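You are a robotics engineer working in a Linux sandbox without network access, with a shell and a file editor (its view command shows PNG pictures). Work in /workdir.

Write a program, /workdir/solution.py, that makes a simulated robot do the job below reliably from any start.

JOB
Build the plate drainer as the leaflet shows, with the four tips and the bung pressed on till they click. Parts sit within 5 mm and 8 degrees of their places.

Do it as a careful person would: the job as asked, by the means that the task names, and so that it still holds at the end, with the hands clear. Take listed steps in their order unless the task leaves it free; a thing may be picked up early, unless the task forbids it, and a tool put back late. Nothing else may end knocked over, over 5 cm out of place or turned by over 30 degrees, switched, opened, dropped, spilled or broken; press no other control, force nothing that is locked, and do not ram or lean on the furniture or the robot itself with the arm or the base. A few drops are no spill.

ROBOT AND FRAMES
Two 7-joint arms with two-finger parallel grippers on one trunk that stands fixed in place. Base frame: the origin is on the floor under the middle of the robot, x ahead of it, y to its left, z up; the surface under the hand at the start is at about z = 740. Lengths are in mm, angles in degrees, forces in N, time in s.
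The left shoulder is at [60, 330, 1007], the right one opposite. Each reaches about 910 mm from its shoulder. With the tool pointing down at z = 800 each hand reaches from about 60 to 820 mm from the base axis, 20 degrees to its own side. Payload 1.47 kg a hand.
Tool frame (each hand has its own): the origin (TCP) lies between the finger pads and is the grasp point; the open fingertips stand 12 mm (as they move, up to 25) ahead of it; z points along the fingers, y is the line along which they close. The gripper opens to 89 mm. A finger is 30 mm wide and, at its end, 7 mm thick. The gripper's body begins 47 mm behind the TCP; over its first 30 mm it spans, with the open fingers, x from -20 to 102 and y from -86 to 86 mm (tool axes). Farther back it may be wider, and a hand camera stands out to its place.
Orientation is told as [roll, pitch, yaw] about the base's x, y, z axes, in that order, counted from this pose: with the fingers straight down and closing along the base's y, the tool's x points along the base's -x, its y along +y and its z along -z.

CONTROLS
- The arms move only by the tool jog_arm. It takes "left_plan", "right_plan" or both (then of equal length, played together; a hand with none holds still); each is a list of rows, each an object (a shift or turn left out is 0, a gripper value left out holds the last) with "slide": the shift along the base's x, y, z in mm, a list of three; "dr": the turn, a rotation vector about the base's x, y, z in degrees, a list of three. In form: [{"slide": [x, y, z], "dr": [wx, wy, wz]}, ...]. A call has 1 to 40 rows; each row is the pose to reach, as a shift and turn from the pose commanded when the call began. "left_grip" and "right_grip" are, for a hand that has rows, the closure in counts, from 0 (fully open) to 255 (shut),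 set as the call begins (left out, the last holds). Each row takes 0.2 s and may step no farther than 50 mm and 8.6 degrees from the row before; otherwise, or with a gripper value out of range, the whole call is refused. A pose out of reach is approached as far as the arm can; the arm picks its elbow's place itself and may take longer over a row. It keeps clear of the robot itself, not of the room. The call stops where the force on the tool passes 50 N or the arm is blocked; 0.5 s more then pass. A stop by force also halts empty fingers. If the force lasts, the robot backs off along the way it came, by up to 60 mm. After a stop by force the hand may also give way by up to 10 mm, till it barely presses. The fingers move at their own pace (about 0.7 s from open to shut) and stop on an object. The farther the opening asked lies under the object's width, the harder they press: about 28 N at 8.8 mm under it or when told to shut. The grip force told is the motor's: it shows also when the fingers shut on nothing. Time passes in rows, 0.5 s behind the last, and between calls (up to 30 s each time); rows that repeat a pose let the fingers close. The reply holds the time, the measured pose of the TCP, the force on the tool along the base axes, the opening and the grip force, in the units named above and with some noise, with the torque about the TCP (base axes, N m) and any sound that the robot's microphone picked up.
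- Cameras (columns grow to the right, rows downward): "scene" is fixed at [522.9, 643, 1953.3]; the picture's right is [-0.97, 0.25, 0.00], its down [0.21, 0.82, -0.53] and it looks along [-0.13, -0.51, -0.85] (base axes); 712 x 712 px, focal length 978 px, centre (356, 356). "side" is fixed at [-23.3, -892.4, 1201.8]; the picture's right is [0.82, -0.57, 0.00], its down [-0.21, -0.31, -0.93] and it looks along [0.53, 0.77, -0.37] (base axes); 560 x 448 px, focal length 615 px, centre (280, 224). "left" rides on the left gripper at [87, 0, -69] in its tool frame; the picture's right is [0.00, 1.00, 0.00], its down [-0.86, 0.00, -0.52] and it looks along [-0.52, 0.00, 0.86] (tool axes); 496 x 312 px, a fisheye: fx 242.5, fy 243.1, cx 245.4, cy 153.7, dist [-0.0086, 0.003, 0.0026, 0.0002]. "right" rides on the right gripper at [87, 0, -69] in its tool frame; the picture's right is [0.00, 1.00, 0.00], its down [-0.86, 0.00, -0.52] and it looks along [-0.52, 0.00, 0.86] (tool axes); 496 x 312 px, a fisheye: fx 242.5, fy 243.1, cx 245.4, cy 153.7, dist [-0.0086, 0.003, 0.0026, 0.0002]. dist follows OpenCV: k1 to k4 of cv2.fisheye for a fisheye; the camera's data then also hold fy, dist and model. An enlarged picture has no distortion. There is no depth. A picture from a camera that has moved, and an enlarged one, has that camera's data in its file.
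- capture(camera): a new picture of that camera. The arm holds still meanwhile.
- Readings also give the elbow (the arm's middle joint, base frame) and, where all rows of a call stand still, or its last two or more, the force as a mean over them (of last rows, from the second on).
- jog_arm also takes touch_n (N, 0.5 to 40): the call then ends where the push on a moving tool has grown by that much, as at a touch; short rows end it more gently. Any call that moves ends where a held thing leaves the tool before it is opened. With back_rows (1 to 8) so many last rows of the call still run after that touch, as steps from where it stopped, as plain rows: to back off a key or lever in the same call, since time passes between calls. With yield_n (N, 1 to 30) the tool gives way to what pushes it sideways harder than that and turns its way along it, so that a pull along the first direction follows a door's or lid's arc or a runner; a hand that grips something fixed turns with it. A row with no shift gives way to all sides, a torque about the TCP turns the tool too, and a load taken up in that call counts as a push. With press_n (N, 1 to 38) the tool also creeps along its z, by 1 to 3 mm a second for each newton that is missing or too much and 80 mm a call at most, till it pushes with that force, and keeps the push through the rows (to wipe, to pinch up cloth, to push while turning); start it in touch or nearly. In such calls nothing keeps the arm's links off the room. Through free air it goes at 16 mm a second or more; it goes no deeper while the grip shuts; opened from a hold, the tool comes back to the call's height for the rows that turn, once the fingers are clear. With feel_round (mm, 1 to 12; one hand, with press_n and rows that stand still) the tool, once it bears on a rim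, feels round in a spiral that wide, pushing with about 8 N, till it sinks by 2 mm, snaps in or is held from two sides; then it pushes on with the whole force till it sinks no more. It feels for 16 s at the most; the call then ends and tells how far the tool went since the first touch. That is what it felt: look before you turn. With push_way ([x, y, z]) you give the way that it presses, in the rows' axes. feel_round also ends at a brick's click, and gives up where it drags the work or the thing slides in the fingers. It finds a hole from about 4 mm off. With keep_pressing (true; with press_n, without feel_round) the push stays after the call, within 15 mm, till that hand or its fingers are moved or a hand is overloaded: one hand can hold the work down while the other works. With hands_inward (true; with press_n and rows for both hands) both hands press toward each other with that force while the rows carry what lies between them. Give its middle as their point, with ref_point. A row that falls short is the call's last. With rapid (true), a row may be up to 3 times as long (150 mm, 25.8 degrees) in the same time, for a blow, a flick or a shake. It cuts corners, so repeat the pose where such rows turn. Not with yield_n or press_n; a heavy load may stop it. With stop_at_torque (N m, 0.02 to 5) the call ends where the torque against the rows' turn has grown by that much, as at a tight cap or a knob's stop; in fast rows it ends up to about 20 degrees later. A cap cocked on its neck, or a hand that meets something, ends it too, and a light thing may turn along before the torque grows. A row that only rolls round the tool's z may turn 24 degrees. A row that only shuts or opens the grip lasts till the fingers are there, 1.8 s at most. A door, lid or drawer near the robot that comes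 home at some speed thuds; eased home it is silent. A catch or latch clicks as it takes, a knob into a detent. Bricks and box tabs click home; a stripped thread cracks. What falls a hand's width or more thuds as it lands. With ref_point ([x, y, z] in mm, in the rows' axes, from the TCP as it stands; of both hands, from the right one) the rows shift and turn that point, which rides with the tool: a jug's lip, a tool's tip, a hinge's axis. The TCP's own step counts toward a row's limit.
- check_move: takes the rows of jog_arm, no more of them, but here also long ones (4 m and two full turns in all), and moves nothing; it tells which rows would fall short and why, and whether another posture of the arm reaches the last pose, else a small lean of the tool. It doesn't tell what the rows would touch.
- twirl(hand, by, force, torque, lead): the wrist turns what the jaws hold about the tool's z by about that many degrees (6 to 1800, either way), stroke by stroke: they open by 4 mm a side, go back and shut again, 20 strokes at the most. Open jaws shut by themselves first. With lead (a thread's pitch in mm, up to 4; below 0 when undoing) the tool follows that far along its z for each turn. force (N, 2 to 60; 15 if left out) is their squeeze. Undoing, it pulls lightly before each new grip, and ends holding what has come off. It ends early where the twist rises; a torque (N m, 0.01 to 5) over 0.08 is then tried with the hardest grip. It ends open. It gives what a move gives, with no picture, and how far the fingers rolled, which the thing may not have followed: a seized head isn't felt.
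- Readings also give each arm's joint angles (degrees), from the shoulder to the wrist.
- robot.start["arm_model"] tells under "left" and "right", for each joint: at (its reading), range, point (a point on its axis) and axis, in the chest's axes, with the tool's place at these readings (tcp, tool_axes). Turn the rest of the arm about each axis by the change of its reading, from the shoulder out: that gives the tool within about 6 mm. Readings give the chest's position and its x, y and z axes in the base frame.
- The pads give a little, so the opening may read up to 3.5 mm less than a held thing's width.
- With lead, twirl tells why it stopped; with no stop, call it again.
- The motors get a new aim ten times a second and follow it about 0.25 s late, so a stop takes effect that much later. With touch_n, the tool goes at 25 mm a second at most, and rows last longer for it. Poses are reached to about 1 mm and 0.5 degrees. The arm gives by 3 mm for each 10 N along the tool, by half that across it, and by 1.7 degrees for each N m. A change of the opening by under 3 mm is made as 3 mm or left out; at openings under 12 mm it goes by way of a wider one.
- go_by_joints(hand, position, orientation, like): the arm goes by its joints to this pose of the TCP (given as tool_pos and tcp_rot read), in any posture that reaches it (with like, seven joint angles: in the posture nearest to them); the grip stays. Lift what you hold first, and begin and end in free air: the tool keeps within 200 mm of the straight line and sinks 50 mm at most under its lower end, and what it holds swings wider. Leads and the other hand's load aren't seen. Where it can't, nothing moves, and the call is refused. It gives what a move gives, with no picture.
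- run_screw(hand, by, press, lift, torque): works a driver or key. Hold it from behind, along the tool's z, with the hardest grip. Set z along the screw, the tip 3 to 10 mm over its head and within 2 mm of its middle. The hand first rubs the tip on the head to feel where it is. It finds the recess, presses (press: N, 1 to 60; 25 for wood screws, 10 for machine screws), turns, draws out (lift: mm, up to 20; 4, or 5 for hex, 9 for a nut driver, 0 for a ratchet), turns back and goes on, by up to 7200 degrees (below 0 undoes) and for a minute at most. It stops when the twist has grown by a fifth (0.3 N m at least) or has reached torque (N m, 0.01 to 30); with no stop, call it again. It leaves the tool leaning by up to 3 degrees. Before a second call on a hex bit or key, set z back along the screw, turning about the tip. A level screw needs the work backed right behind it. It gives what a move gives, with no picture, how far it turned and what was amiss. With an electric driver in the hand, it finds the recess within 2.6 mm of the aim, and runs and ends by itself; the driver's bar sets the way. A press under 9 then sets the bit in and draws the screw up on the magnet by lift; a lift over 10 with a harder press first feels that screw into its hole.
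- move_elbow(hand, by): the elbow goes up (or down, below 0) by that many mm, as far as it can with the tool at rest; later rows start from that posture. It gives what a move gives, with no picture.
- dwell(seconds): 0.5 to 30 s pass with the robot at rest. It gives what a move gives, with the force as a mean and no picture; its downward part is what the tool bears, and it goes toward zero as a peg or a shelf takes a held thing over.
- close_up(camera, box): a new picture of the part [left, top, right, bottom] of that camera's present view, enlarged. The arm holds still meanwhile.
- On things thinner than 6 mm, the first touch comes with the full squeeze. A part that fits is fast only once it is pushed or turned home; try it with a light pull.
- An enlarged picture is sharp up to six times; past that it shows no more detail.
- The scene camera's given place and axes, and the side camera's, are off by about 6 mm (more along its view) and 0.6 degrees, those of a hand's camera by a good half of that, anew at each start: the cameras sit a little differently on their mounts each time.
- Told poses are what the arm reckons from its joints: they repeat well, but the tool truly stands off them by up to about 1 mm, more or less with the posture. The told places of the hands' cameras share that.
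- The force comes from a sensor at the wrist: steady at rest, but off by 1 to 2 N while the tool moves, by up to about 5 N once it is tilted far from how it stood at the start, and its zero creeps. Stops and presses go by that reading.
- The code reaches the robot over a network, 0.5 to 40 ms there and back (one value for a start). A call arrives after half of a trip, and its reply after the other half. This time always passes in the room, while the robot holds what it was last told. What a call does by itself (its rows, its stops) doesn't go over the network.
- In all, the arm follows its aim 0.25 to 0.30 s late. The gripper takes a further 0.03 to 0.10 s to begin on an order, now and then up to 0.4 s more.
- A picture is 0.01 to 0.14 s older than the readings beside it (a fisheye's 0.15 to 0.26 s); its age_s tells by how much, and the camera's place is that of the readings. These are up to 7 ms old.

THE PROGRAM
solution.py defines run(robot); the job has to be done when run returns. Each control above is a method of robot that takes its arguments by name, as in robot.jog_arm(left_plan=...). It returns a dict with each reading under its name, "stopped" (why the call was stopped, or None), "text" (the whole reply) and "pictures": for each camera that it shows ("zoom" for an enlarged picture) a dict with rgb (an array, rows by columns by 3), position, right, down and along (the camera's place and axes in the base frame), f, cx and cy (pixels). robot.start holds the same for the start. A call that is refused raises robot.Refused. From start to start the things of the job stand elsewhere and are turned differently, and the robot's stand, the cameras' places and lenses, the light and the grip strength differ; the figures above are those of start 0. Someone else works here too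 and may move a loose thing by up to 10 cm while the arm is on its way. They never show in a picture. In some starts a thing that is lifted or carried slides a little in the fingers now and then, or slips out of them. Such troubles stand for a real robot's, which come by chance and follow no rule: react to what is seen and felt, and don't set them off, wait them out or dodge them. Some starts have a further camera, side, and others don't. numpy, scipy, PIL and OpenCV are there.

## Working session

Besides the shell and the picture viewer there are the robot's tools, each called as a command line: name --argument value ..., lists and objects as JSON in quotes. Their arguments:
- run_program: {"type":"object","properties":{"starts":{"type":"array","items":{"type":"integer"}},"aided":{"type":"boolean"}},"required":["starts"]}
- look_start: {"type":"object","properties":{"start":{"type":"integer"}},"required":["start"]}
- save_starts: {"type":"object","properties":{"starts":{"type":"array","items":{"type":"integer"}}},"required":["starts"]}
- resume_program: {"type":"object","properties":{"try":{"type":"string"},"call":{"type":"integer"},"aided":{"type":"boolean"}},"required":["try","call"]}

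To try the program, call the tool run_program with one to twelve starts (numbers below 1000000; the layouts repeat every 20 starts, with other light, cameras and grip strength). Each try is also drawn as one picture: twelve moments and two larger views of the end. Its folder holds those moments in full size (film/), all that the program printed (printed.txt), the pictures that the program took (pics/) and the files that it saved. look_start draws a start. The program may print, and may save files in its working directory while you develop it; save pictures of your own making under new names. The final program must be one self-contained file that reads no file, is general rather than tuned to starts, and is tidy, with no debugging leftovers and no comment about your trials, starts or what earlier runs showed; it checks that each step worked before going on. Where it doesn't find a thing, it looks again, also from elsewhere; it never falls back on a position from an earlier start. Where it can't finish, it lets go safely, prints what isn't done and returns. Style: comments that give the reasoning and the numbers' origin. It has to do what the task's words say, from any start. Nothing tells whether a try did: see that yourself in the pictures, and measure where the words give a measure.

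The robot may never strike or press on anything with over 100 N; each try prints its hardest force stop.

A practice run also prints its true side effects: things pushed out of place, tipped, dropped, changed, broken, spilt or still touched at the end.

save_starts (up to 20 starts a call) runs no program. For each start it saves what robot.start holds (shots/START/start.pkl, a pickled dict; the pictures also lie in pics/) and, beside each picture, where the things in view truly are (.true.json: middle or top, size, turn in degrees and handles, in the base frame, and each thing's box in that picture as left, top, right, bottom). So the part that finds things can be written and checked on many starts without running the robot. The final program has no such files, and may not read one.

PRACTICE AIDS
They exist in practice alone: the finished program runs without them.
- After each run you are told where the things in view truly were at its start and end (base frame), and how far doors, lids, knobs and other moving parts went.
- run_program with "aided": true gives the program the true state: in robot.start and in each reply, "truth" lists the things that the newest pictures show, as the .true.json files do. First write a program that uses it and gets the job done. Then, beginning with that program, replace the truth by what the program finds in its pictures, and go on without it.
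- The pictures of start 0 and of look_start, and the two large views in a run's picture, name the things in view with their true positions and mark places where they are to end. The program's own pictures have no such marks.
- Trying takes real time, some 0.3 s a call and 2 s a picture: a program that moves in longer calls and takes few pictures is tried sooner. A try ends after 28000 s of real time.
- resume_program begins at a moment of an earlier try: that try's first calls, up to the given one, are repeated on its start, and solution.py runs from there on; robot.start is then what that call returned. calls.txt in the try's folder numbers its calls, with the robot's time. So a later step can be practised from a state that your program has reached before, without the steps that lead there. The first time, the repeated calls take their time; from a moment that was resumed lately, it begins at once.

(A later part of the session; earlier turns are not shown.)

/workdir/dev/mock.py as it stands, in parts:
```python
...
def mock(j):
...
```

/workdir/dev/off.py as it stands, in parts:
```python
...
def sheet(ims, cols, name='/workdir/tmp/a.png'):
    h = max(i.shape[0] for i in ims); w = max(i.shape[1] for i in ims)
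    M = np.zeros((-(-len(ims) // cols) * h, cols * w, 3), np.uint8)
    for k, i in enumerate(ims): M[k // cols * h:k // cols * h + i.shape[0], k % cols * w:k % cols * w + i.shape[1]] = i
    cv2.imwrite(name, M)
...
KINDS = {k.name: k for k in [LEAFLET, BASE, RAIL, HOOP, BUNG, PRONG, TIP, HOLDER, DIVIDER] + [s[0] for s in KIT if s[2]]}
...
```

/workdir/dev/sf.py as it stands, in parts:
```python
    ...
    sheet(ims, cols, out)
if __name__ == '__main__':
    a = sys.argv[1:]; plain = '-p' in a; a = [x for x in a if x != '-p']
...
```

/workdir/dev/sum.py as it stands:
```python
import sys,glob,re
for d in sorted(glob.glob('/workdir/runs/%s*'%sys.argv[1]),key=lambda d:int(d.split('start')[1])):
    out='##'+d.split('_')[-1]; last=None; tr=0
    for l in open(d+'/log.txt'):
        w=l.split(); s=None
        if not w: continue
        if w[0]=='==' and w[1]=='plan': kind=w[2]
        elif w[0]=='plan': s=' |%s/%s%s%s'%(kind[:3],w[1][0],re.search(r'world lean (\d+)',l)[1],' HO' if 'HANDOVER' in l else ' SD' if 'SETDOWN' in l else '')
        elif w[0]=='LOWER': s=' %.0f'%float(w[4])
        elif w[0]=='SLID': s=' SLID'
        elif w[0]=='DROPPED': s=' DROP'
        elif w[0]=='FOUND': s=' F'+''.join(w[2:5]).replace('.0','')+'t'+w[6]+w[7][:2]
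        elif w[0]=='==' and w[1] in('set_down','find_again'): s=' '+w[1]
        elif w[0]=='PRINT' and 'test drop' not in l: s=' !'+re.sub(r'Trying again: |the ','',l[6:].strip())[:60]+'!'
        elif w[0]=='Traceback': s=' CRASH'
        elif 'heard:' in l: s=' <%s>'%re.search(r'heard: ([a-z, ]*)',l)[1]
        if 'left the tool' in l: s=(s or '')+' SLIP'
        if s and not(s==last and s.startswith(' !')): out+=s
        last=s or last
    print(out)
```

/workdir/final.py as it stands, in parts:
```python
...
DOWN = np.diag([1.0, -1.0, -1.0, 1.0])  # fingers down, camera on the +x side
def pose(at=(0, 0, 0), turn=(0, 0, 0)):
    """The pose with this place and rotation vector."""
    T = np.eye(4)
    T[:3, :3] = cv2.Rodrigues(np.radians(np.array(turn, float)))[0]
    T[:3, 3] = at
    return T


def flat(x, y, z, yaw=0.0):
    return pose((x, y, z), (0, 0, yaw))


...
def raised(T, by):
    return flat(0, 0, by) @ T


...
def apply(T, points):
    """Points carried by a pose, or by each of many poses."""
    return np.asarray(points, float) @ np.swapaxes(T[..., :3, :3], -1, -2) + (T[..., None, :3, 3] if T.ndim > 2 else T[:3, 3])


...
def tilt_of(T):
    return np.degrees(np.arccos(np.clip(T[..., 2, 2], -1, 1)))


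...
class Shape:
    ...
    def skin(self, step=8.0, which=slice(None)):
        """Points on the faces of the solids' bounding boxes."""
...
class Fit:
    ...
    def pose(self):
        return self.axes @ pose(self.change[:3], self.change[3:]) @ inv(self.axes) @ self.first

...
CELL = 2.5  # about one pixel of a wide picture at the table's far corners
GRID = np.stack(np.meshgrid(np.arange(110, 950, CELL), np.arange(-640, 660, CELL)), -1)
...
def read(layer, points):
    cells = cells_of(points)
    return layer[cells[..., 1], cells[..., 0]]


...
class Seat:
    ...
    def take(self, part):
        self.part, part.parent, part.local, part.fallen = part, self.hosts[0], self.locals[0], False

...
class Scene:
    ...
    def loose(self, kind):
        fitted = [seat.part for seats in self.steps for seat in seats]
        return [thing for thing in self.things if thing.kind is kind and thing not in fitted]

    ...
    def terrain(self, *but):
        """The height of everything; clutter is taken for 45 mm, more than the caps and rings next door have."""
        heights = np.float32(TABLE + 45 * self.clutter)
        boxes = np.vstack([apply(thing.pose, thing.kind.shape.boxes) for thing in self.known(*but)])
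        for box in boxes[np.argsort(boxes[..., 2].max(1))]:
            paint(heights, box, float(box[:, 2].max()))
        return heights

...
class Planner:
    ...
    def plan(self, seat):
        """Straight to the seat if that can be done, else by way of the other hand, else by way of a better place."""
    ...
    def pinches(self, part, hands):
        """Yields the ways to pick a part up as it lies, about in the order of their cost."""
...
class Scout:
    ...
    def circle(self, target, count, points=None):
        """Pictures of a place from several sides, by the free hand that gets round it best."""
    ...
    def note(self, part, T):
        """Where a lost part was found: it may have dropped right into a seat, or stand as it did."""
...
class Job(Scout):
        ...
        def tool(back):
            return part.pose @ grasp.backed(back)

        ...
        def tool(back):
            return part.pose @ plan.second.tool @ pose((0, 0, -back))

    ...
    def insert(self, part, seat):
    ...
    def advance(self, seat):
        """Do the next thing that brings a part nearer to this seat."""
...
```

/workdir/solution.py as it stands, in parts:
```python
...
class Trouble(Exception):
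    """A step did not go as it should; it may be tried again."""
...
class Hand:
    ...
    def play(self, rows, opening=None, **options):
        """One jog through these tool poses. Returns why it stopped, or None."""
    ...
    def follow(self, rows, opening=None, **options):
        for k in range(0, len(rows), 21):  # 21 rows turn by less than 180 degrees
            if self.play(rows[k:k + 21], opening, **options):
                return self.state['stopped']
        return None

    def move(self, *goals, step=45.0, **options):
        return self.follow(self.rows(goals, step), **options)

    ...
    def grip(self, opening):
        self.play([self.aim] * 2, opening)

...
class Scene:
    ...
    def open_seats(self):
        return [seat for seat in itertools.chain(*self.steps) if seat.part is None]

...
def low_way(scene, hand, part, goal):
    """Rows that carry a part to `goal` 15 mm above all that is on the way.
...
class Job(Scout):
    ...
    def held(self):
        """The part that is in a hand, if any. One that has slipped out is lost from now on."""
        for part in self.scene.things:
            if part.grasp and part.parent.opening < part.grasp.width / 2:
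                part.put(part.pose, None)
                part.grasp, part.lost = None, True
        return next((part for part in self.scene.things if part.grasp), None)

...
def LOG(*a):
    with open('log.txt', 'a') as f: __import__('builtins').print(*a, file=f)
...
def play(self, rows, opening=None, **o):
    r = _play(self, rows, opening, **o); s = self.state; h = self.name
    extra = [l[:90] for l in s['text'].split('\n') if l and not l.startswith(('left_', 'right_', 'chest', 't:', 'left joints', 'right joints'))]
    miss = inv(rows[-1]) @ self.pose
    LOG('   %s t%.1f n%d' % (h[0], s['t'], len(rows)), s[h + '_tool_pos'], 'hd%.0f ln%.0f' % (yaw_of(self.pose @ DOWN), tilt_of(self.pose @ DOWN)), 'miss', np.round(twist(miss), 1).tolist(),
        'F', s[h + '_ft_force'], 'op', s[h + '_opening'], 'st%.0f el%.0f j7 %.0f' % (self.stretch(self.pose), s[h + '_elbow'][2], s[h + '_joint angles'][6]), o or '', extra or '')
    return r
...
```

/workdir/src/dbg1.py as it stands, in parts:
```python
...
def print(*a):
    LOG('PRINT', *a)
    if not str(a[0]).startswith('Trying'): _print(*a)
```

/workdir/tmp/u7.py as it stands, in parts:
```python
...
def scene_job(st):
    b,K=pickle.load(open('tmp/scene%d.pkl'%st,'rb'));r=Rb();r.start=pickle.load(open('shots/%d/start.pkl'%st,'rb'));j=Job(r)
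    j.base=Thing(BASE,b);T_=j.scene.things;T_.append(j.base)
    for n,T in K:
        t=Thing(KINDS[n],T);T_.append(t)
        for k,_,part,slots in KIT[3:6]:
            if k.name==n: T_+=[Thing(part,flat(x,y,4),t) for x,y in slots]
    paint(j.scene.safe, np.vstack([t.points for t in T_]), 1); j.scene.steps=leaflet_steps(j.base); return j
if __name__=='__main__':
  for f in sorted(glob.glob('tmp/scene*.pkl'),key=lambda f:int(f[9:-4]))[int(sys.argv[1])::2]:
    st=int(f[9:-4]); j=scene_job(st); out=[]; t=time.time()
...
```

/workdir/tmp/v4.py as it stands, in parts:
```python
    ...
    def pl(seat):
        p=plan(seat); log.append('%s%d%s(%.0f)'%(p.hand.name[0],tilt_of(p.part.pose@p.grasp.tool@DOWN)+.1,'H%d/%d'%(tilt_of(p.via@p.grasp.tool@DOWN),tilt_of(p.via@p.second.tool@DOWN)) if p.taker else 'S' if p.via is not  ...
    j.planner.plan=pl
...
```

```bash
cd /workdir && for d in runs/0{1,2}*_start*; do s=$(awk '/^== (pick|insert|hand_over|set_down)/{k=$3; n[$2]++} /left the tool/{printf "%s(pick#%d) ", k, n["pick"]}' $d/log.txt 2>/dev/null); h=$(grep -c "DROPPED" $d/log.txt 2>/dev/null);  echo "$d drops=$h picks=$(grep -c '^== pick' $d/log.txt): $s"; done 2>/dev/null; python3 dev/sum.py 020
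```

```text
runs/010_start0 drops=0 picks=2: rail(pick#2) rail(pick#2) 
runs/010_start1 drops=0 picks=12: 
runs/010_start4 drops=0 picks=3: 
runs/011_start0 drops=0 picks=8: 
runs/011_start1 drops=0 picks=7: 
runs/011_start4 drops=0 picks=9: 
runs/011_start5 drops=0 picks=9: 
runs/012_start4 drops=0 picks=0: 
runs/013_start0 drops=0 picks=3: rail(pick#2) rail(pick#2) 
runs/013_start1 drops=0 picks=8: 
runs/013_start2 drops=0 picks=1: rail(pick#1) rail(pick#1) 
runs/013_start3 drops=0 picks=8: 
runs/013_start4 drops=0 picks=20: 
runs/013_start5 drops=0 picks=8: hoop(pick#8) hoop(pick#8) 
runs/014_start0 drops=0 picks=0: 
runs/015_start0 drops=0 picks=0: 
runs/016_start1 drops=0 picks=0: 
runs/016_start4 drops=0 picks=0: 
runs/017_start1 drops=1 picks=3: 
runs/017_start4 drops=3 picks=7: 
runs/018_start0 drops=0 picks=21: 
runs/018_start2 drops=0 picks=20: 
runs/018_start5 drops=0 picks=17: 
runs/018_start6 drops=0 picks=20: 
runs/019_start10 drops=1 picks=13: 
runs/019_start7 drops=7 picks=35: rail(pick#1) rail(pick#1) rail(pick#1) rail(pick#5) hoop(pick#21) hoop(pick#21) hoop(pick#21) tip(pick#35) tip(pick#35) tip(pick#35) 
runs/019_start8 drops=5 picks=20: 
runs/019_start9 drops=1 picks=21: 
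runs/020_start11 drops=0 picks=18: 
runs/020_start12 drops=0 picks=20: 
runs/020_start13 drops=0 picks=21: 
runs/020_start14 drops=0 picks=20: 
runs/020_start15 drops=0 picks=20: 
runs/020_start16 drops=0 picks=21: 
runs/020_start17 drops=0 picks=21: tip(pick#17) tip(pick#17) tip(pick#17) 
runs/020_start18 drops=0 picks=20: 
runs/020_start19 drops=0 picks=22: tip(pick#17) tip(pick#17) tip(pick#17) 
runs/020_start21 drops=0 picks=20: 
runs/020_start23 drops=0 picks=23: hoop(pick#4) hoop(pick#4) hoop(pick#4) hoop(pick#6) hoop(pick#6) hoop(pick#6) 
runs/020_start24 drops=0 picks=1: rail(pick#1) rail(pick#1) rail(pick#1) 
##start11 |rai/r0 -0 |rai/l0 16 -0 |hoo/r0 0 |hoo/r0 0 F[586,-177,801]t1se |hoo/l0 -1 F[587,-147,801]t0se |hoo/l0 -0 |hoo/l0 0 F[593,-87,800]t0se |hoo/l0 1 F[596,-58,800]t1se |bun/l15 8 <snap> |pro/r0 find_again !base had been moved.! 19 18 -2 |pro/r0 -1 |pro/r0 20 20 -1 |pro/r0 -0 |tip/l0 find_again !base had been moved.! find_again !base had been moved.! set_down F[569,1,749]t1st |tip/l23 !jog_arm was refused: row 1 steps farther than a row can; not! !left hand did not arrive (out of reach).! set_down F[570,1,749]t1st |tip/l25 !left hand did not arrive (out of reach).! set_down F[570,0,749]t1st |tip/l24 !left hand did not arrive (out of reach).! set_down F[570,-1,749]t1st |tip/l24 !left hand did not arrive (out of reach).! !Stopped: left hand did not arrive (out of reach). Not put in! set_down
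##start12 |rai/r0 0 |rai/r0 -0 |hoo/l0 -0 |hoo/l0 -0 |hoo/l0 -0 |hoo/l0 -1 |hoo/l0 -1 |hoo/l0 -0 |bun/r0 10 <snap> |pro/r24 20 20 0 |pro/r12 19 -0 |pro/r12 20 20 -0 |pro/r0 0 |tip/l12 8 <snap> |tip/l12 7 <snap> |tip/r12 8 <snap> |tip/r12 7 <snap> |hol/r0 -1 |div/r0 85 85 81 81 86 85 86 2 |div/r0 86 86 86 86 2 !The plate drainer is built.!
##start13 |rai/l0 0 |rai/r0 15 -1 |hoo/l0 -0 |hoo/l0 -0 |hoo/l0 -0 |hoo/l0 -1 |hoo/l0 -1 |hoo/l0 -0 |bun/l15 9 8 <snap> |pro/l12 0 |pro/l12 -0 |pro/r12 -0 |pro/r0 0 |tip/l0 7 <snap> |tip/l0 7 <snap> |tip/l12 9 !tip is not in fingers as it was.! set_down F[392,-5,749]t1st |tip/l13 7 <snap> |tip/r24 8 <snap> |hol/r15 -0 |div/r0 -0 |div/r0 84 -0 !The plate drainer is built.!
##start14 |rai/l0 -0 |rai/r0 -0 |hoo/l0 -1 |hoo/l0 -1 |hoo/l0 -1 |hoo/l0 -1 |hoo/l0 -0 |hoo/l0 0 |bun/r0 8 <snap> |pro/l0 0 |pro/l0 -0 |pro/l0 -0 |pro/r0 -0 |tip/l0 7 <snap> |tip/r24 8 <snap> |tip/r24 8 <snap> |tip/r32 9 <snap> |hol/r0 -0 |div/r0 -0 |div/l0 1 !The plate drainer is built.!
##start15 |rai/l0 -0 |rai/r0 0 |hoo/l0 -1 |hoo/l0 -0 |hoo/l0 -0 |hoo/l0 -1 |hoo/l0 -0 |hoo/r12 22 0 |bun/l0 9 <snap> |pro/l0 0 |pro/l0 19 -1 |pro/l0 -1 |pro/r0 19 -0 |tip/l0 9 6 <snap> |tip/l0 7 <snap> |tip/l12 8 <snap> |tip/r24 8 <snap> |hol/r0 13 -0 |div/l0 84 84 84 0 |div/l0 0 !The plate drainer is built.!
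##start16 |rai/l0 0 |rai/l0 1 |hoo/l0 -1 |hoo/l0 -1 |hoo/l0 -0 |hoo/l0 -0 |hoo/l0 0 |hoo/l0 -0 |bun/r0 !bung is not where it was.! F[433,-277,752]t90fa |bun/r0 HO 9 <snap> |pro/l12 0 |pro/r12 19 -0 |pro/r12 -0 |pro/r0 20 0 |tip/l0 8 <snap> |tip/r12 8 <snap> |tip/r12 7 <snap> |tip/r24 9 7 <snap> |hol/r15 13 0 |div/r0 84 0 |div/r0 0 !The plate drainer is built.!
##start17 |rai/l0 0 |rai/l0 0 |hoo/l0 -1 |hoo/l0 -1 |hoo/l0 -1 |hoo/l0 -0 |hoo/l0 -1 |hoo/l0 -2 |bun/r0 9 <snap> |pro/r12 20 -0 |pro/r12 19 19 -1 |pro/r0 -0 |pro/r0 -0 |tip/r12 8 <snap> |tip/r0 8 <snap> |tip/l12 8 <snap> |tip/r12 SLIP SLIP !right hand did not arrive (stopped in row 16 (right hand): h! SLIP F[404,91,748]t92fa |tip/l0 HO 7 <snap> |hol/r0 -0 |div/r0 -0 |div/r0 -0 !The plate drainer is built.!
##start18 |rai/l0 0 |rai/r0 -0 |hoo/l0 16 -2 |hoo/l0 -1 |hoo/l0 -0 |hoo/l0 -0 |hoo/l0 -0 |hoo/l0 0 |bun/l15 8 <snap> |pro/l0 0 |pro/l0 -0 |pro/r0 -0 |pro/r0 -0 |tip/r12 7 <snap> |tip/l15 7 <snap> |tip/l15 8 <snap> |tip/l15 7 <snap> |hol/r0 -0 |div/r0 4 4 4 F[435,-67,802]t1se |div/r0 80 0 !The plate drainer is built.!
##start19 |rai/l0 0 |rai/l0 0 |hoo/l0 -0 |hoo/l0 -0 |hoo/l0 -1 |hoo/l0 -0 |hoo/l0 -0 |hoo/l0 0 |bun/r0 8 <snap> |pro/r0 20 20 0 |pro/r0 20 -0 |pro/r0 -0 |pro/r0 -0 |tip/r0 7 <snap> |tip/r0 7 <snap> |tip/r0 7 <snap> |tip/r12 SLIP SLIP !right hand did not arrive (stopped in row 6 (right hand): he! SLIP F[374,-127,748]t92fa |tip/l15 SD set_down F[333,25,749]t1st |tip/r1 8 <snap> |hol/r0 13 13 13 13 12 -0 |div/r0 -0 |div/r0 1 !The plate drainer is built.!
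##start21 |rai/l0 0 |rai/r0 -0 |hoo/l0 -0 |hoo/l0 -0 |hoo/l0 -0 |hoo/l0 -0 |hoo/l0 -0 |hoo/r0 1 |bun/r15 8 <snap> |pro/l0 0 |pro/l0 -0 |pro/r0 0 |pro/r0 -0 |tip/l0 8 <snap> |tip/r0 8 <snap> |tip/r24 8 <snap> |tip/r24 8 <snap> |hol/r0 12 -1 |div/r0 84 0 |div/r0 1 !The plate drainer is built.!
##start23 |rai/l0 -0 |rai/l0 0 |hoo/l0 0 |hoo/l0 SLIP SLIP !left hand did not arrive (stopped in row 5 (left hand): held! SLIP F[537,180,797]t2fa |hoo/l2 -2 |hoo/l0 SLIP SLIP !left hand did not arrive (stopped in row 5 (left hand): held! SLIP F[501,180,797]t2fa |hoo/l2 -1 |hoo/l0 -1 |hoo/l0 -0 |hoo/l0 -3 |bun/r0 9 <snap> |pro/r12 0 |pro/r0 -0 |pro/r0 2 |pro/r0 0 |tip/l0 7 <snap> |tip/r0 7 <snap> |tip/r0 7 <snap> |tip/r12 7 <snap> |hol/r0 12 -0 |div/r0 -0 |div/r0 !right arm cannot take divider in that way.! |div/r0 84 84 0 !The plate drainer is built.!
##start24 |rai/l0 SLIP SLIP !left hand did not arrive (stopped in row 10 (left hand): hel! SLIP F[343,-73,752]t85fa !no hand can get at rail.! !Stopped: no hand can get at rail. Not put in: 2 x rail, 6 x !
```

```bash
cd /workdir && cat > tmp/x1.py <<'E'
# Monte Carlo cases: generate once, replay later.  usage: x1.py gen | run kind [ids]
import sys; sys.path.insert(0,'dev')
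from mock import *
REST={'rail':[(90,0,0)],'hoop':[(90,0,0)],'bung':[(90,0,0),(90,0,0),(180,0,0)],'prong':[(90,0,0)],'tip':[(90,0,0),(90,0,0),(180,0,0)],'holder':[(90,0,0),(0,90,0)],'divider':[(90,0,0)]}
sts=sorted(int(f[9:-4]) for f in glob.glob('tmp/scene*.pkl'))
def case(name,rep):
    rng=np.random.default_rng([rep,len(name),ord(name[0])])
    st=rng.choice(sts); j=scene_job(st); kind=KINDS[name]; seats=list(itertools.chain(*j.scene.steps))
    seat=rng.choice([s for s in seats if s.kind is kind])
    for s in seats[:seats.index(seat)]: s.take(j.scene.loose(s.kind)[0])
    part=j.scene.loose(kind)[0]; ter=j.scene.terrain(part); r=REST[name][rep%len(REST[name])]
    while 1:
        p=part.middle+rng.random()*(seat.pose[:3,3]-part.middle)+rng.normal(size=3)*50
        T=flat(*p[:2],800,rng.uniform(0,360))@pose(turn=r)@pose(-kind.shape.middle)
        P=apply(T,kind.shape.skin(4)); h=read(ter,P)
        if np.ptp(h)<1 and h.max()<770 and read(j.scene.safe,p): break
    T=raised(T,h.max()+(h.max()>741)-P[:,2].min()); j.note(part,T)
    return st,j,seat,part,T,ter
def picture(name,rep,st,part,T,ter,text=''):
    im=cv2.resize(cv2.cvtColor(np.clip((ter-740)*1.8+40,0,255).astype(np.uint8),cv2.COLOR_GRAY2BGR),None,fx=3,fy=3,interpolation=0)
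    for q in (apply(T,part.kind.shape.edges[:,:3])[:,:2]-GRID[0,0])/CELL*3+1.5: cv2.circle(im,q.astype(int),1,(0,0,255),-1)
    c=((T[:2,3]-GRID[0,0])/CELL*3).astype(int); im=cv2.copyMakeBorder(im,150,150,150,150,0)[c[1]:c[1]+300,c[0]:c[0]+300]
    im=np.ascontiguousarray(np.transpose(im,(1,0,2))[::-1,::-1]); cv2.putText(im,'%s#%d s%d %s'%(name,rep,st,text),(5,15),0,.5,(0,255,255)); return im
if __name__=='__main__':
  ims=[]
  for name in sys.argv[2:]:
    out=[]; ok=0; reps=eval(sys.argv[1])
    for rep in reps:
        st,j,seat,part,T,ter=case(name,rep); m=mock(j); t=time.time(); log=[]; plan=j.planner.plan
        def pl(seat):
            p=plan(seat)
            if p.grasp is None or getattr(p,'shove',None) is not None: log.append('SH'); return p
            log.append('%s%d%s(%.0f)'%(p.hand.name[0],tilt_of(p.part.pose@p.grasp.tool@DOWN)+.1,'H' if p.taker else 'S' if p.via is not None else '',p.cost)); return p
        j.planner.plan=pl
        try:
            for k in range(10):
                if seat.part is None: j.advance(seat)
        except (Trouble,Hopeless) as e:
            n=len(list(itertools.islice(j.planner.pinches(part,j.hands),50)))
            log.append('**'+str(e)[:12]+str(np.round(part.middle))+' pinches %d'%n)
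        if seat.part is None: ims.append(picture(name,rep,st,part,T,ter))
        else: ok+=1
        out.append('#%d '%rep+'>'.join(log)+' %.0fs'%(time.time()-t))
    print(name,'%d/%d'%(ok,len(reps)),' | '.join(out),flush=True)
  if ims: sheet(ims,5,'tmp/mc_%s.png'%sys.argv[2])
E
(python3 tmp/x1.py 'range(30)' prong bung > tmp/o0 2>&1 &  python3 tmp/x1.py 'range(30)' holder hoop tip > tmp/o1 2>&1; wait); cat tmp/o0 tmp/o1
```

```text
Still running in the background as job /tmp/bash_jobs.1000/eb2866c979ec (pid 7061).
```

```bash
cd /workdir && cat tmp/o0 tmp/o1 | tr '|' '\n' | grep -E '\*\*|/30' | cut -c1-130; echo; cat tmp/o0 tmp/o1 | tr '|' '\n' | grep -oE '[0-9]+s ?$' | sort -n | tail -12 | tr '\n' ' '
```

```text
prong 17/30 #0 **no hand can [485. -87. 752.] pinches 0 23s 
 #2 **no hand can [477.  32. 753.] pinches 0 23s 
 #3 **no hand can [ 635. -160.  745.] pinches 0 4s 
 #4 **no hand can [629. -91. 752.] pinches 0 21s 
 #7 **no hand can [ 540. -140.  752.] pinches 0 21s 
 #9 **no hand can [682. -98. 752.] pinches 0 17s 
 #11 **no hand can [ 656. -261.  745.] pinches 0 4s 
 #13 **no hand can [622. -60. 752.] pinches 0 21s 
 #15 **no hand can [472.  73. 753.] pinches 0 22s 
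 #18 **no hand can [571. 175. 745.] pinches 0 4s 
 #19 **no hand can [ 588. -269.  745.] pinches 0 3s 
 #24 **no hand can [604. -48. 753.] pinches 0 21s 
 #26 **no hand can [ 641. -156.  745.] pinches 0 4s 
bung 30/30 #0 r0H(15) 3s 
holder 27/30 #0 r15H(10) 8s 
 #2 **no hand can [ 663. -350.  768.] pinches 0 47s 
 #4 **no hand can [ 767. -297.  768.] pinches 0 19s 
 #8 **no hand can [ 632. -328.  768.] pinches 0 49s 
hoop 26/30 #0 r0H(10) 2s 
 #11 **no hand can [627. -57. 742.] pinches 0 4s 
 #19 **no hand can [801. 250. 742.] pinches 0 1s 
 #20 **no hand can [316. 333. 742.] pinches 0 2s 
 #29 **no hand can [578. 170. 742.] pinches 0 2s
tip 24/30 #0 **no hand can [621. 158. 748.] pinches 0 5s 
 #7 **no hand can [620.  99. 756.] pinches 0 21s 
 #8 **no hand can [470.  66. 757.] pinches 0 32s 
 #15 **no hand can [471. 112. 756.] pinches 0 23s 
 #18 **no hand can [504.  70. 756.] pinches 0 22s 
 #27 **no hand can [417.  13. 756.] pinches 0 22s 

22s  23s  23s  23s  26s  29s  29s  32s  32s  33s  47s  49s  
```

```bash
cd /workdir && python3 -c "
import cv2,numpy as np
cv2.imwrite('tmp/a.png',np.vstack([cv2.imread('tmp/mc_prong.png'),cv2.imread('tmp/mc_holder.png')]))"
```

```text
(no output)
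```

View /workdir/tmp/a.png

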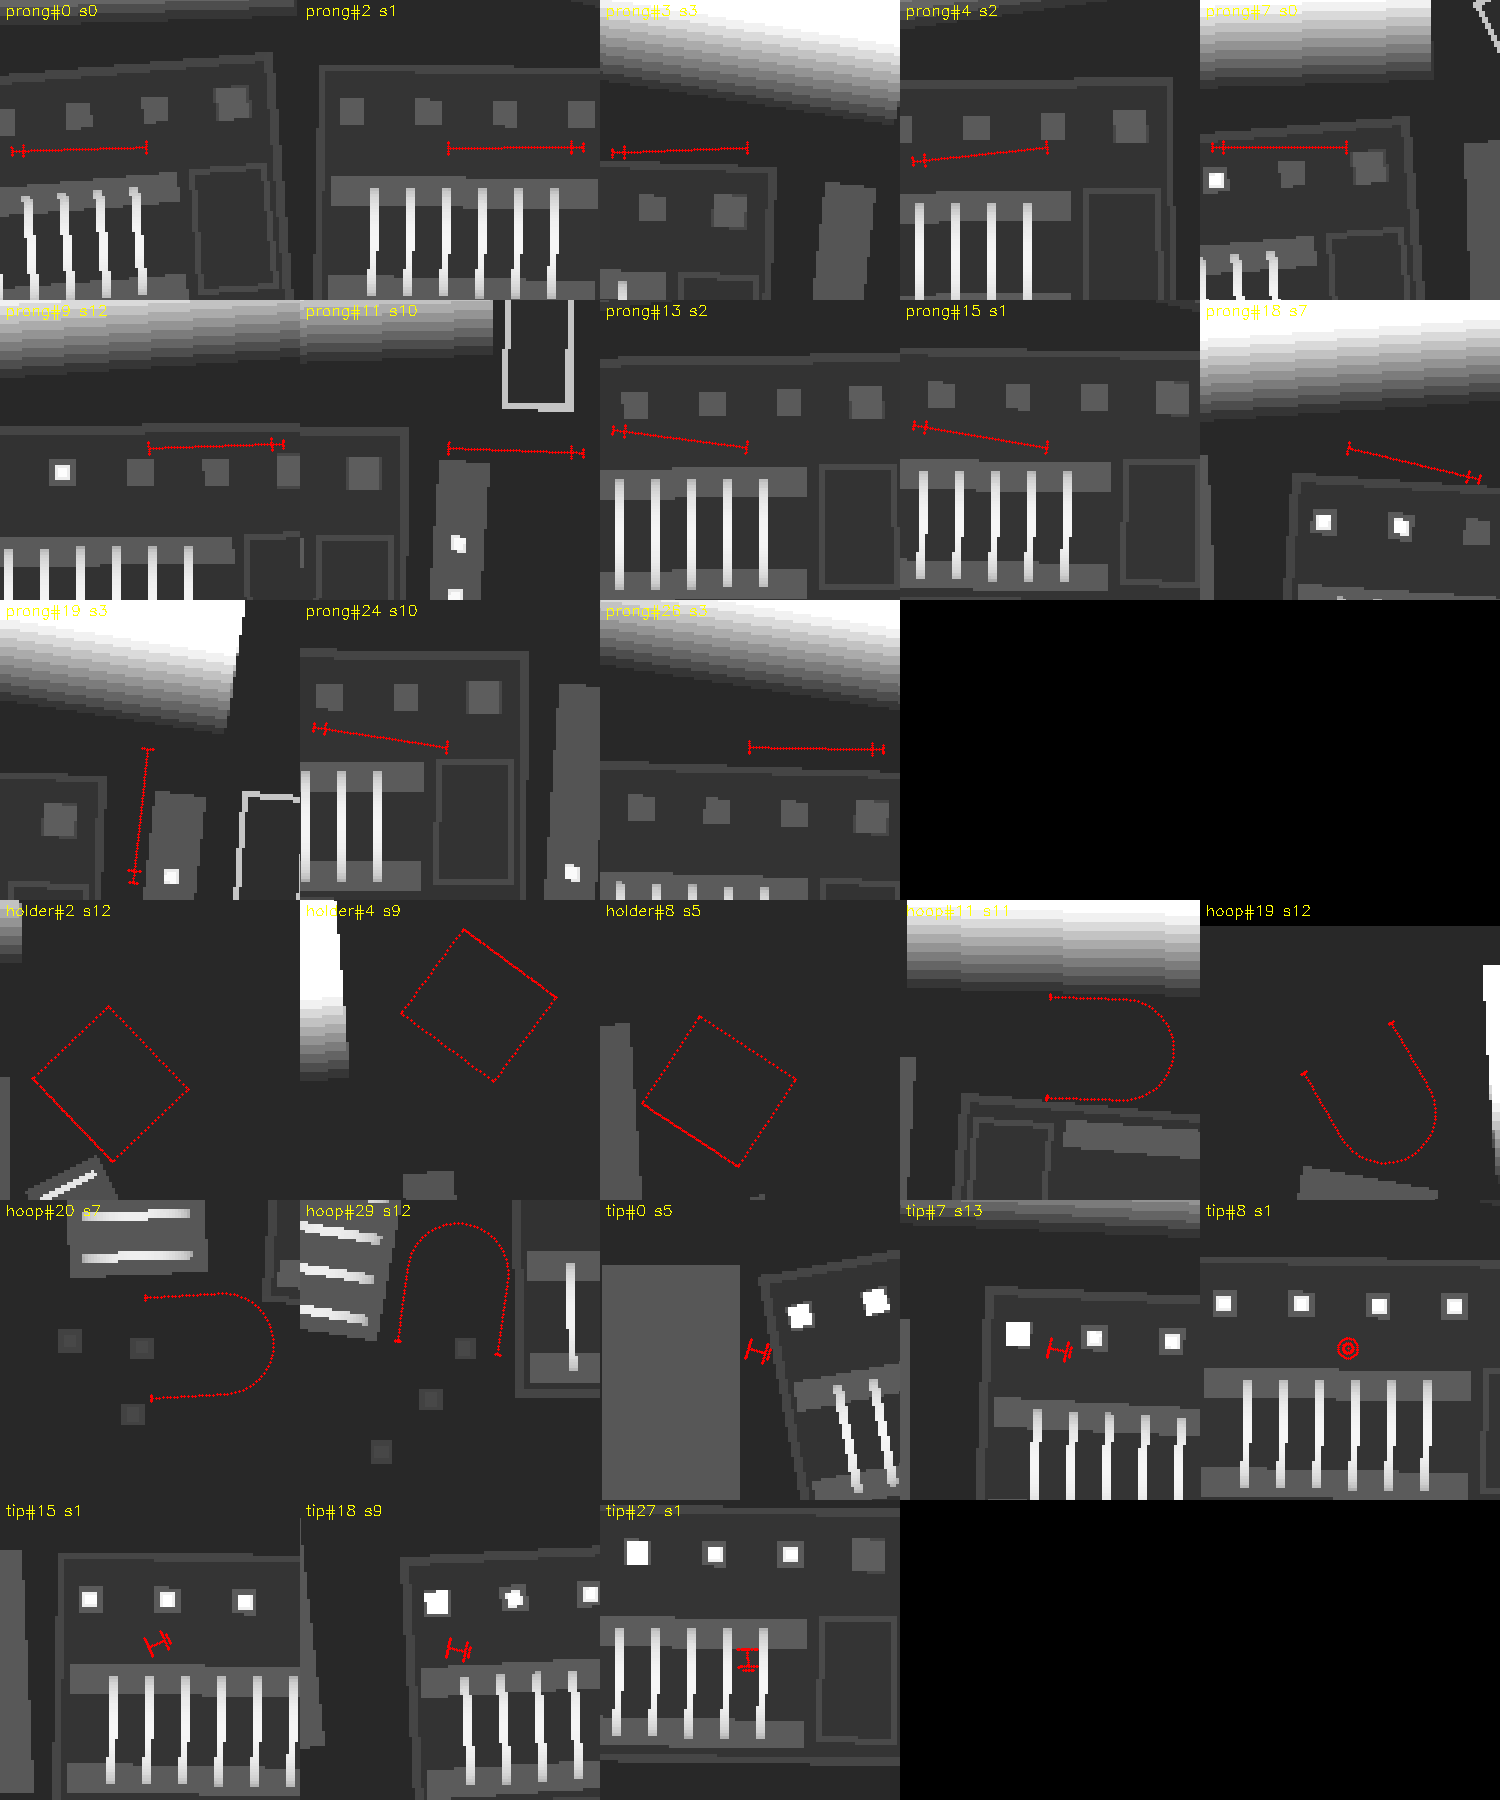

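```bash
cd /workdir && cat > src/e_drop2.py <<'E'
# deliberate drops for development: each part of these kinds once, 1.3 to 5.5 s after lift-off; seats that cannot be filled are skipped
import random as _r
DROP = dict(p=1.0, kinds=('bung', 'prong', 'tip', 'holder', 'divider'), rng=None, done=set())
_carry = Job.carry
def carry(self, part, goal):
    hand = part.parent
    rng = DROP['rng'] = DROP['rng'] or _r.Random(int(self.base.pose[0, 3] * 1000))
    if id(part) in DROP['done'] or part.kind.name not in DROP['kinds']: return _carry(self, part, goal)
    DROP['done'].add(id(part))
    if rng.random() > DROP['p']: return _carry(self, part, goal)
    rows = low_way(self.scene, hand, part, goal); k = rng.randrange(5, min(len(rows), 27) + 1)
    hand.follow(rows[:k - 1]); hand.play((rows[k - 1:] + [goal] * 3)[:3], opening=part.grasp.width + 9)
    hand.play([raised(hand.aim, 25)] * 2)
    hand.move(raised(hand.aim, 30)); hand.grip(0); LOG('   DROPPED at row %d of %d' % (k, len(rows)), np.round(part.middle).tolist())
    raise Trouble('test drop')
Job.carry = carry
_fill = Job.fill_seats
def fill_seats(self):
    for _ in range(8):
        try: return _fill(self)
        except (Trouble, Hopeless) as e:
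            seat = self.scene.open_seats()[0]; print('SKIP', seat.kind.name, e)
            if self.held(): raise
            for t in self.scene.things:
                if t.lost and t.kind is seat.kind: self.scene.things.remove(t); break
            else:
                for t in self.scene.things:
                    if t.fallen and t.kind is seat.kind: t.kind = replace(t.kind); t.fallen = False; break
            for row in self.scene.steps:
                row[:] = [s for s in row if s is not seat and seat not in s.bearers]
Job.fill_seats = fill_seats
E
./mk.sh src/e_drop2.py 2>&1; cat mk.sh; tail -5 solution.py
```

```text
cat: src/e_drop2.py: No such file or directory
#!/bin/sh
cd /workdir/src
cat p1_geom.py p1b_kit.py p2_view.py p2b_search.py p2c_hunt.py p3_hand.py p4_scene.py p5_plan.py p6_job.py > ../final.py
cat ../final.py dbg0.py dbg1.py "$@" > ../solution.py
cd ..; python3 -c "import solution"
    except Exception: LOG(traceback.format_exc()); print(traceback.format_exc()[-700:])
_print = print
def print(*a):
    LOG('PRINT', *a)
    if not str(a[0]).startswith('Trying'): _print(*a)
```

```bash
cd /workdir && ./mk.sh e_drop2.py && tail -2 solution.py
```

```text
                row[:] = [s for s in row if s is not seat and seat not in s.bearers]
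Job.fill_seats = fill_seats
```

run_program --starts '[1,12,13,11]'

```text
start 1: the program ran to its end; ended at 789 s after 492 calls; force stops 0; side effects: sump pump seal tipped; sump salt was pushed out of place; sump rest was pushed out of place; sump pump seal was pushed out of place; picture: runs/021_start1/film.png
truly, at the start (base frame, mm): drip base middle [437.0, 37.0, 754.0], turned -91.0 degrees; hoop rail middle [285.0, 153.0, 751.0], turned -91.0 degrees; hoop rail middle [273.0, -89.0, 751.0], turned -92.0 degrees; plate hoop middle [358.0, 275.0, 798.0], turned 3.0 degrees; plate hoop middle [392.0, 277.0, 798.0], turned 3.0 degrees; plate hoop middle [426.0, 278.0, 798.0], turned 3.0 degrees; plate hoop middle [460.0, 280.0, 798.0], turned 3.0 degrees; plate hoop middle [494.0, 282.0, 798.0], turned 3.0 degrees; plate hoop middle [528.0, 283.0, 798.0], turned 3.0 degrees; glass prong middle [362.0, -176.0, 801.0], turned -92.0 degrees; glass prong middle [406.0, -177.0, 801.0], turned -92.0 degrees; glass prong middle [450.0, -179.0, 801.0], turned -92.0 degrees; glass prong middle [494.0, -181.0, 801.0], turned -92.0 degrees; cutlery holder middle [620.0, -354.0, 784.0], turned 6.0 degrees; cutlery divider middle [492.0, -268.0, 795.0], turned -104.0 degrees; cutlery divider middle [527.0, -277.0, 795.0], turned -104.0 degrees
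truly, at the end (base frame, mm): drip base middle [500.0, 257.0, 754.0], turned -76.0 degrees; hoop rail middle [452.0, 297.0, 771.0], turned -49.0 degrees; hoop rail middle [533.0, 317.0, 774.0], turned -49.0 degrees; plate hoop middle [443.0, 368.0, 800.0], turned -76.0 degrees; plate hoop middle [462.0, 345.0, 800.0], turned 104.0 degrees; plate hoop middle [482.0, 323.0, 800.0], turned 104.0 degrees; plate hoop middle [502.0, 300.0, 800.0], turned 104.0 degrees; plate hoop middle [519.0, 278.0, 820.0], turned 103.0 degrees; plate hoop middle [494.0, 291.0, 788.0], turned -55.0 degrees; glass prong middle [362.0, -176.0, 801.0], turned -92.0 degrees; glass prong middle [406.0, -177.0, 801.0], turned -92.0 degrees; glass prong middle [273.0, 68.0, 745.0], turned -40.0 degrees; glass prong middle [535.0, 402.0, 804.0], turned -162.0 degrees; cutlery holder middle [620.0, -354.0, 784.0], turned 6.0 degrees; cutlery divider middle [492.0, -268.0, 795.0], turned -104.0 degrees; cutlery divider middle [527.0, -277.0, 795.0], turned -104.0 degrees
SKIP prong the left hand did not arrive (out of reach)
Stopped: the left hand did not arrive (out of reach). Not put in: 3 x prong, 4 x tip, 1 x holder, 2 x divider

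start 12: the program ran to its end; ended at 1324 s after 672 calls; force stops 0; side effects: rack tray on the floor; rack rail0 on the floor; rack rail1 on the floor; rack hoop0 on the floor; rack hoop1 on the floor; rack hoop2 on the floor; picture: runs/021_start12/film.png
truly, at the start (base frame, mm): drip base middle [593.0, -40.0, 754.0], turned -90.0 degrees; hoop rail middle [433.0, 83.0, 751.0], turned -96.0 degrees; hoop rail middle [412.0, -255.0, 751.0], turned -91.0 degrees; plate hoop middle [555.0, 289.0, 798.0], turned -10.0 degrees; plate hoop middle [588.0, 283.0, 798.0], turned -10.0 degrees; plate hoop middle [622.0, 277.0, 798.0], turned -10.0 degrees; plate hoop middle [655.0, 272.0, 798.0], turned -10.0 degrees; plate hoop middle [689.0, 266.0, 798.0], turned -10.0 degrees; plate hoop middle [722.0, 260.0, 798.0], turned -10.0 degrees; glass prong middle [512.0, -244.0, 801.0], turned -90.0 degrees; glass prong middle [556.0, -245.0, 801.0], turned -90.0 degrees; glass prong middle [600.0, -245.0, 801.0], turned -90.0 degrees; glass prong middle [644.0, -245.0, 801.0], turned -90.0 degrees; cutlery holder middle [673.0, -353.0, 784.0], turned 142.0 degrees; cutlery divider middle [545.0, -332.0, 795.0], turned -63.0 degrees; cutlery divider middle [577.0, -316.0, 795.0], turned -63.0 degrees
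truly, at the end (base frame, mm): drip base middle [255.0, 60.0, 56.0], turned -102.0 degrees; hoop rail middle [268.0, 229.0, 26.0], turned -84.0 degrees; hoop rail middle [323.0, 86.0, 15.0], turned -106.0 degrees; plate hoop middle [254.0, 111.0, 38.0], turned 24.0 degrees; plate hoop middle [194.0, 219.0, 8.0], turned -88.0 degrees; plate hoop middle [204.0, 236.0, 7.0], turned -111.0 degrees; plate hoop middle [252.0, 231.0, 8.0], turned 81.0 degrees; plate hoop middle [239.0, 252.0, 5.0], turned -120.0 degrees; plate hoop middle [259.0, 263.0, 2.0], turned -18.0 degrees; glass prong middle [512.0, -244.0, 801.0], turned -90.0 degrees; glass prong middle [556.0, -245.0, 801.0], turned -90.0 degrees; glass prong middle [600.0, -245.0, 801.0], turned -90.0 degrees; glass prong middle [644.0, -245.0, 801.0], turned -90.0 degrees; cutlery holder middle [673.0, -353.0, 784.0], turned 142.0 degrees; cutlery divider middle [545.0, -332.0, 795.0], turned -63.0 degrees; cutlery divider middle [577.0, -316.0, 795.0], turned -63.0 degrees
SKIP bung the base was not found again
Stopped: the base was not found again. Not put in: 1 x bung, 4 x prong, 4 x tip, 1 x holder, 2 x divider

start 13: the program ran to its end; ended at 877 s after 585 calls; force stops 0; side effects: none; picture: runs/021_start13/film.png
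truly, at the start (base frame, mm): drip base middle [558.0, 5.0, 754.0], turned -93.0 degrees; hoop rail middle [377.0, 149.0, 751.0], turned -95.0 degrees; hoop rail middle [362.0, -118.0, 751.0], turned -74.0 degrees; plate hoop middle [458.0, 280.0, 798.0], turned 0.0 degrees; plate hoop middle [492.0, 280.0, 798.0], turned 0.0 degrees; plate hoop middle [526.0, 280.0, 798.0], turned 0.0 degrees; plate hoop middle [560.0, 280.0, 798.0], turned 0.0 degrees; plate hoop middle [594.0, 280.0, 798.0], turned 0.0 degrees; plate hoop middle [628.0, 280.0, 798.0], turned 0.0 degrees; glass prong middle [479.0, -203.0, 801.0], turned -89.0 degrees; glass prong middle [523.0, -203.0, 801.0], turned -89.0 degrees; glass prong middle [567.0, -202.0, 801.0], turned -89.0 degrees; glass prong middle [611.0, -201.0, 801.0], turned -89.0 degrees; cutlery holder middle [756.0, -268.0, 784.0], turned 29.0 degrees; cutlery divider middle [576.0, -280.0, 795.0], turned -106.0 degrees; cutlery divider middle [611.0, -290.0, 795.0], turned -106.0 degrees
truly, at the end (base frame, mm): drip base middle [558.0, 4.0, 754.0], turned -93.0 degrees; hoop rail middle [479.0, 47.0, 758.0], turned -93.0 degrees; hoop rail middle [562.0, 42.0, 758.0], turned -93.0 degrees; plate hoop middle [517.0, -32.0, 801.0], turned 87.0 degrees; plate hoop middle [518.0, 0.0, 801.0], turned 87.0 degrees; plate hoop middle [519.0, 27.0, 801.0], turned 87.0 degrees; plate hoop middle [521.0, 57.0, 801.0], turned 87.0 degrees; plate hoop middle [522.0, 88.0, 801.0], turned 87.0 degrees; plate hoop middle [525.0, 120.0, 801.0], turned 87.0 degrees; glass prong middle [632.0, 133.0, 804.0], turned 133.0 degrees; glass prong middle [629.0, 69.0, 804.0], turned 176.0 degrees; glass prong middle [486.0, -95.0,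 761.0], turned -142.0 degrees; glass prong middle [611.0, -202.0, 801.0], turned -89.0 degrees; cutlery holder middle [756.0, -268.0, 784.0], turned 29.0 degrees; cutlery divider middle [576.0, -280.0, 795.0], turned -106.0 degrees; cutlery divider middle [611.0, -290.0, 795.0], turned -106.0 degrees
SKIP prong jog_arm was refused: row 1 steps farther than a row can; nothing moved
Stopped: jog_arm was refused: row 1 steps farther than a row can; nothing moved. Not put in: 2 x prong, 4 x tip, 1 x holder, 2 x divider

start 11: the program ran to its end; ended at 1100 s after 690 calls; force stops 0; side effects: none; picture: runs/021_start11/film.png
truly, at the start (base frame, mm): drip base middle [469.0, -84.0, 754.0], turned 85.0 degrees; hoop rail middle [308.0, 24.0, 751.0], turned 88.0 degrees; hoop rail middle [318.0, -232.0, 751.0], turned -88.0 degrees; plate hoop middle [438.0, 174.0, 798.0], turned -3.0 degrees; plate hoop middle [472.0, 172.0, 798.0], turned -3.0 degrees; plate hoop middle [506.0, 170.0, 798.0], turned -3.0 degrees; plate hoop middle [540.0, 168.0, 798.0], turned -3.0 degrees; plate hoop middle [574.0, 166.0, 798.0], turned -3.0 degrees; plate hoop middle [608.0, 165.0, 798.0], turned -3.0 degrees; glass prong middle [456.0, -300.0, 801.0], turned -89.0 degrees; glass prong middle [500.0, -299.0, 801.0], turned -89.0 degrees; glass prong middle [544.0, -298.0, 801.0], turned -89.0 degrees; glass prong middle [588.0, -297.0, 801.0], turned -89.0 degrees; cutlery holder middle [558.0, -421.0, 784.0], turned -168.0 degrees; cutlery divider middle [380.0, -405.0, 795.0], turned -94.0 degrees; cutlery divider middle [416.0, -407.0, 795.0], turned -94.0 degrees
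truly, at the end (base frame, mm): drip base middle [469.0, -84.0, 754.0], turned 85.0 degrees; hoop rail middle [548.0, -129.0, 758.0], turned 85.0 degrees; hoop rail middle [464.0, -121.0, 758.0], turned -95.0 degrees; plate hoop middle [499.0, -199.0, 801.0], turned -95.0 degrees; plate hoop middle [502.0, -169.0, 801.0], turned -95.0 degrees; plate hoop middle [505.0, -140.0, 801.0], turned 85.0 degrees; plate hoop middle [507.0, -110.0, 801.0], turned 85.0 degrees; plate hoop middle [510.0, -82.0, 801.0], turned 85.0 degrees; plate hoop middle [513.0, -48.0, 801.0], turned 85.0 degrees; glass prong middle [390.0, -209.0, 804.0], turned -163.0 degrees; glass prong middle [395.0, -146.0, 804.0], turned -31.0 degrees; glass prong middle [400.0, -82.0, 804.0], turned -51.0 degrees; glass prong middle [510.0, 78.0, 745.0], turned 85.0 degrees; cutlery holder middle [622.0, -232.0, 784.0], turned -146.0 degrees; cutlery divider middle [380.0, -405.0, 795.0], turned -94.0 degrees; cutlery divider middle [416.0, -407.0, 795.0], turned -94.0 degrees
SKIP prong no hand can get at the prong
SKIP holder jog_arm was refused: row 1 steps farther than a row can; nothing moved
Stopped: jog_arm was refused: row 1 steps farther than a row can; nothing moved. Not put in: 1 x holder, 2 x divider
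```

```bash
cd /workdir; python3 dev/sum.py 021 | sed 's/|rai.*|hoo[^|]*//' | cut -c1-1500
```

```text
##start1 |bun/r15 DROP F[316,-143,752]t90fa |bun/l15 HO !left arm cannot take bung in that way.! |bun/r0 HO 8 <snap> |pro/l0 !left arm cannot take prong in that way.! |pro/l0 !left arm cannot take prong in that way.! |pro/l0 !left arm cannot take prong in that way.! |pro/l0 !left arm cannot take prong in that way.! |pro/l12 !left arm cannot take prong in that way.! |pro/l0 !left arm cannot take prong in that way.! |pro/r12 DROP F[618,147,745]t90fa |pro/l0 HO 21 20 1 |pro/r0 DROP F[478,-100,797]t180fa |pro/r15 HO 9 9 9 F[505,104,803]t180fa |pro/l15 HO !right hand did not arrive (out of reach).! set_down !jog_arm was refused: row 1 steps farther than a row can; not! set_down !left hand did not arrive (out of reach).! set_down !left hand did not arrive (out of reach).! set_down !left hand did not arrive (out of reach).! set_down !left hand did not arrive (out of reach).! set_down !left hand did not arrive (out of reach).! set_down !left hand did not arrive (out of reach).! set_down !SKIP prong left hand did not arrive (out of reach)! !Stopped: left hand did not arrive (out of reach). Not put in! set_down
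##start11 |bun/l15 DROP F[339,-127,751]t5st |bun/l18 9 <snap> |pro/r0 DROP F[511,76,747]t90fa !no hand can get at prong.! !SKIP prong no hand can get at prong! |pro/r0 DROP F[544,-299,801]t0fa |pro/r0 20 0 |pro/r0 DROP F[436,-226,761]t101fa |pro/l15 HO -2 |pro/r0 DROP F[401,-243,763]t97fa |pro/r0 HO -1 |tip/l0 DROP F[339,-40,749]t1st |tip/l1 7 <snap> |tip/r0 !right arm cannot take tip in that way.! |tip/r0 !right arm cannot take tip in that way.! |tip/r0 !right arm cannot take tip in that way.! |tip/r0 !right arm cannot take tip in that way.! |tip/r0 !right arm cannot take tip in that way.! |tip/l0 DROP F[487,268,748]t91fa |tip/l0 HO 6 <snap> |tip/r0 !right arm cannot take tip in that way.! |tip/r0 !right arm cannot take tip in that way.! |tip/l15 DROP F[396,20,756]t1fa |tip/l13 8 7 <snap> |hol/r0 !jog_arm was refused: row 1 steps farther than a row can; not! set_down !jog_arm was refused: row 1 steps farther than a row can; not! set_down !jog_arm was refused: row 1 steps farther than a row can; not! set_down !jog_arm was refused: row 1 steps farther than a row can; not! set_down !jog_arm was refused: row 1 steps farther than a row can; not! set_down !SKIP holder jog_arm was refused: row 1 steps farther than a ! !Stopped: jog_arm was refused: row 1 steps farther than a row! set_down
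##start12 |bun/r0 DROP F[668,-159,766]t54fa |bun/r15 SD set_down <thud, thud, thud, thud> F[429,156,750]t0st |bun/r0 find_again !base was not found again.! find_again !base was not found again.! set_down F[430,160,750]t1st |bun/r1 find_again !base was not found again.! find_again !base was not found again.! set_down F[430,159,751]t1st |bun/r1 find_again !base was not found again.! find_again !base was not found again.! set_down !right hand did not arrive (out of reach).! F[430,160,750]t0st |bun/r0 find_again !SKIP bung base was not found again! !Stopped: base was not found again. Not put in: 1 x bung, 4 x! set_down
##start13 |bun/l15 DROP F[360,-249,750]t0st |bun/l15 9 <snap> |pro/l12 DROP F[704,113,745]t90fa |pro/l15 HO 0 |pro/r12 DROP F[612,-35,752]t90fa |pro/r0 SD set_down F[390,100,745]t90fa |pro/r0 HO !prong is not where it was.! F[343,136,746]t90fa |pro/r0 HO -0 |pro/r12 DROP F[573,-176,770]t76fa |pro/r0 HO !right arm cannot take prong in that way.! |pro/l30 HO !right hand did not arrive (out of reach).! set_down F[390,0,745]t90fa |pro/l0 HO !jog_arm was refused: row 1 steps farther than a row can; not! set_down !jog_arm was refused: row 1 steps farther than a row can; not! set_down !jog_arm was refused: row 1 steps farther than a row can; not! set_down !jog_arm was refused: row 1 steps farther than a row can; not! set_down !jog_arm was refused: row 1 steps farther than a row can; not! set_down !jog_arm was refused: row 1 steps farther than a row can; not! set_down !SKIP prong jog_arm was refused: row 1 steps farther than a r! !Stopped: jog_arm was refused: row 1 steps farther than a row! set_down
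```

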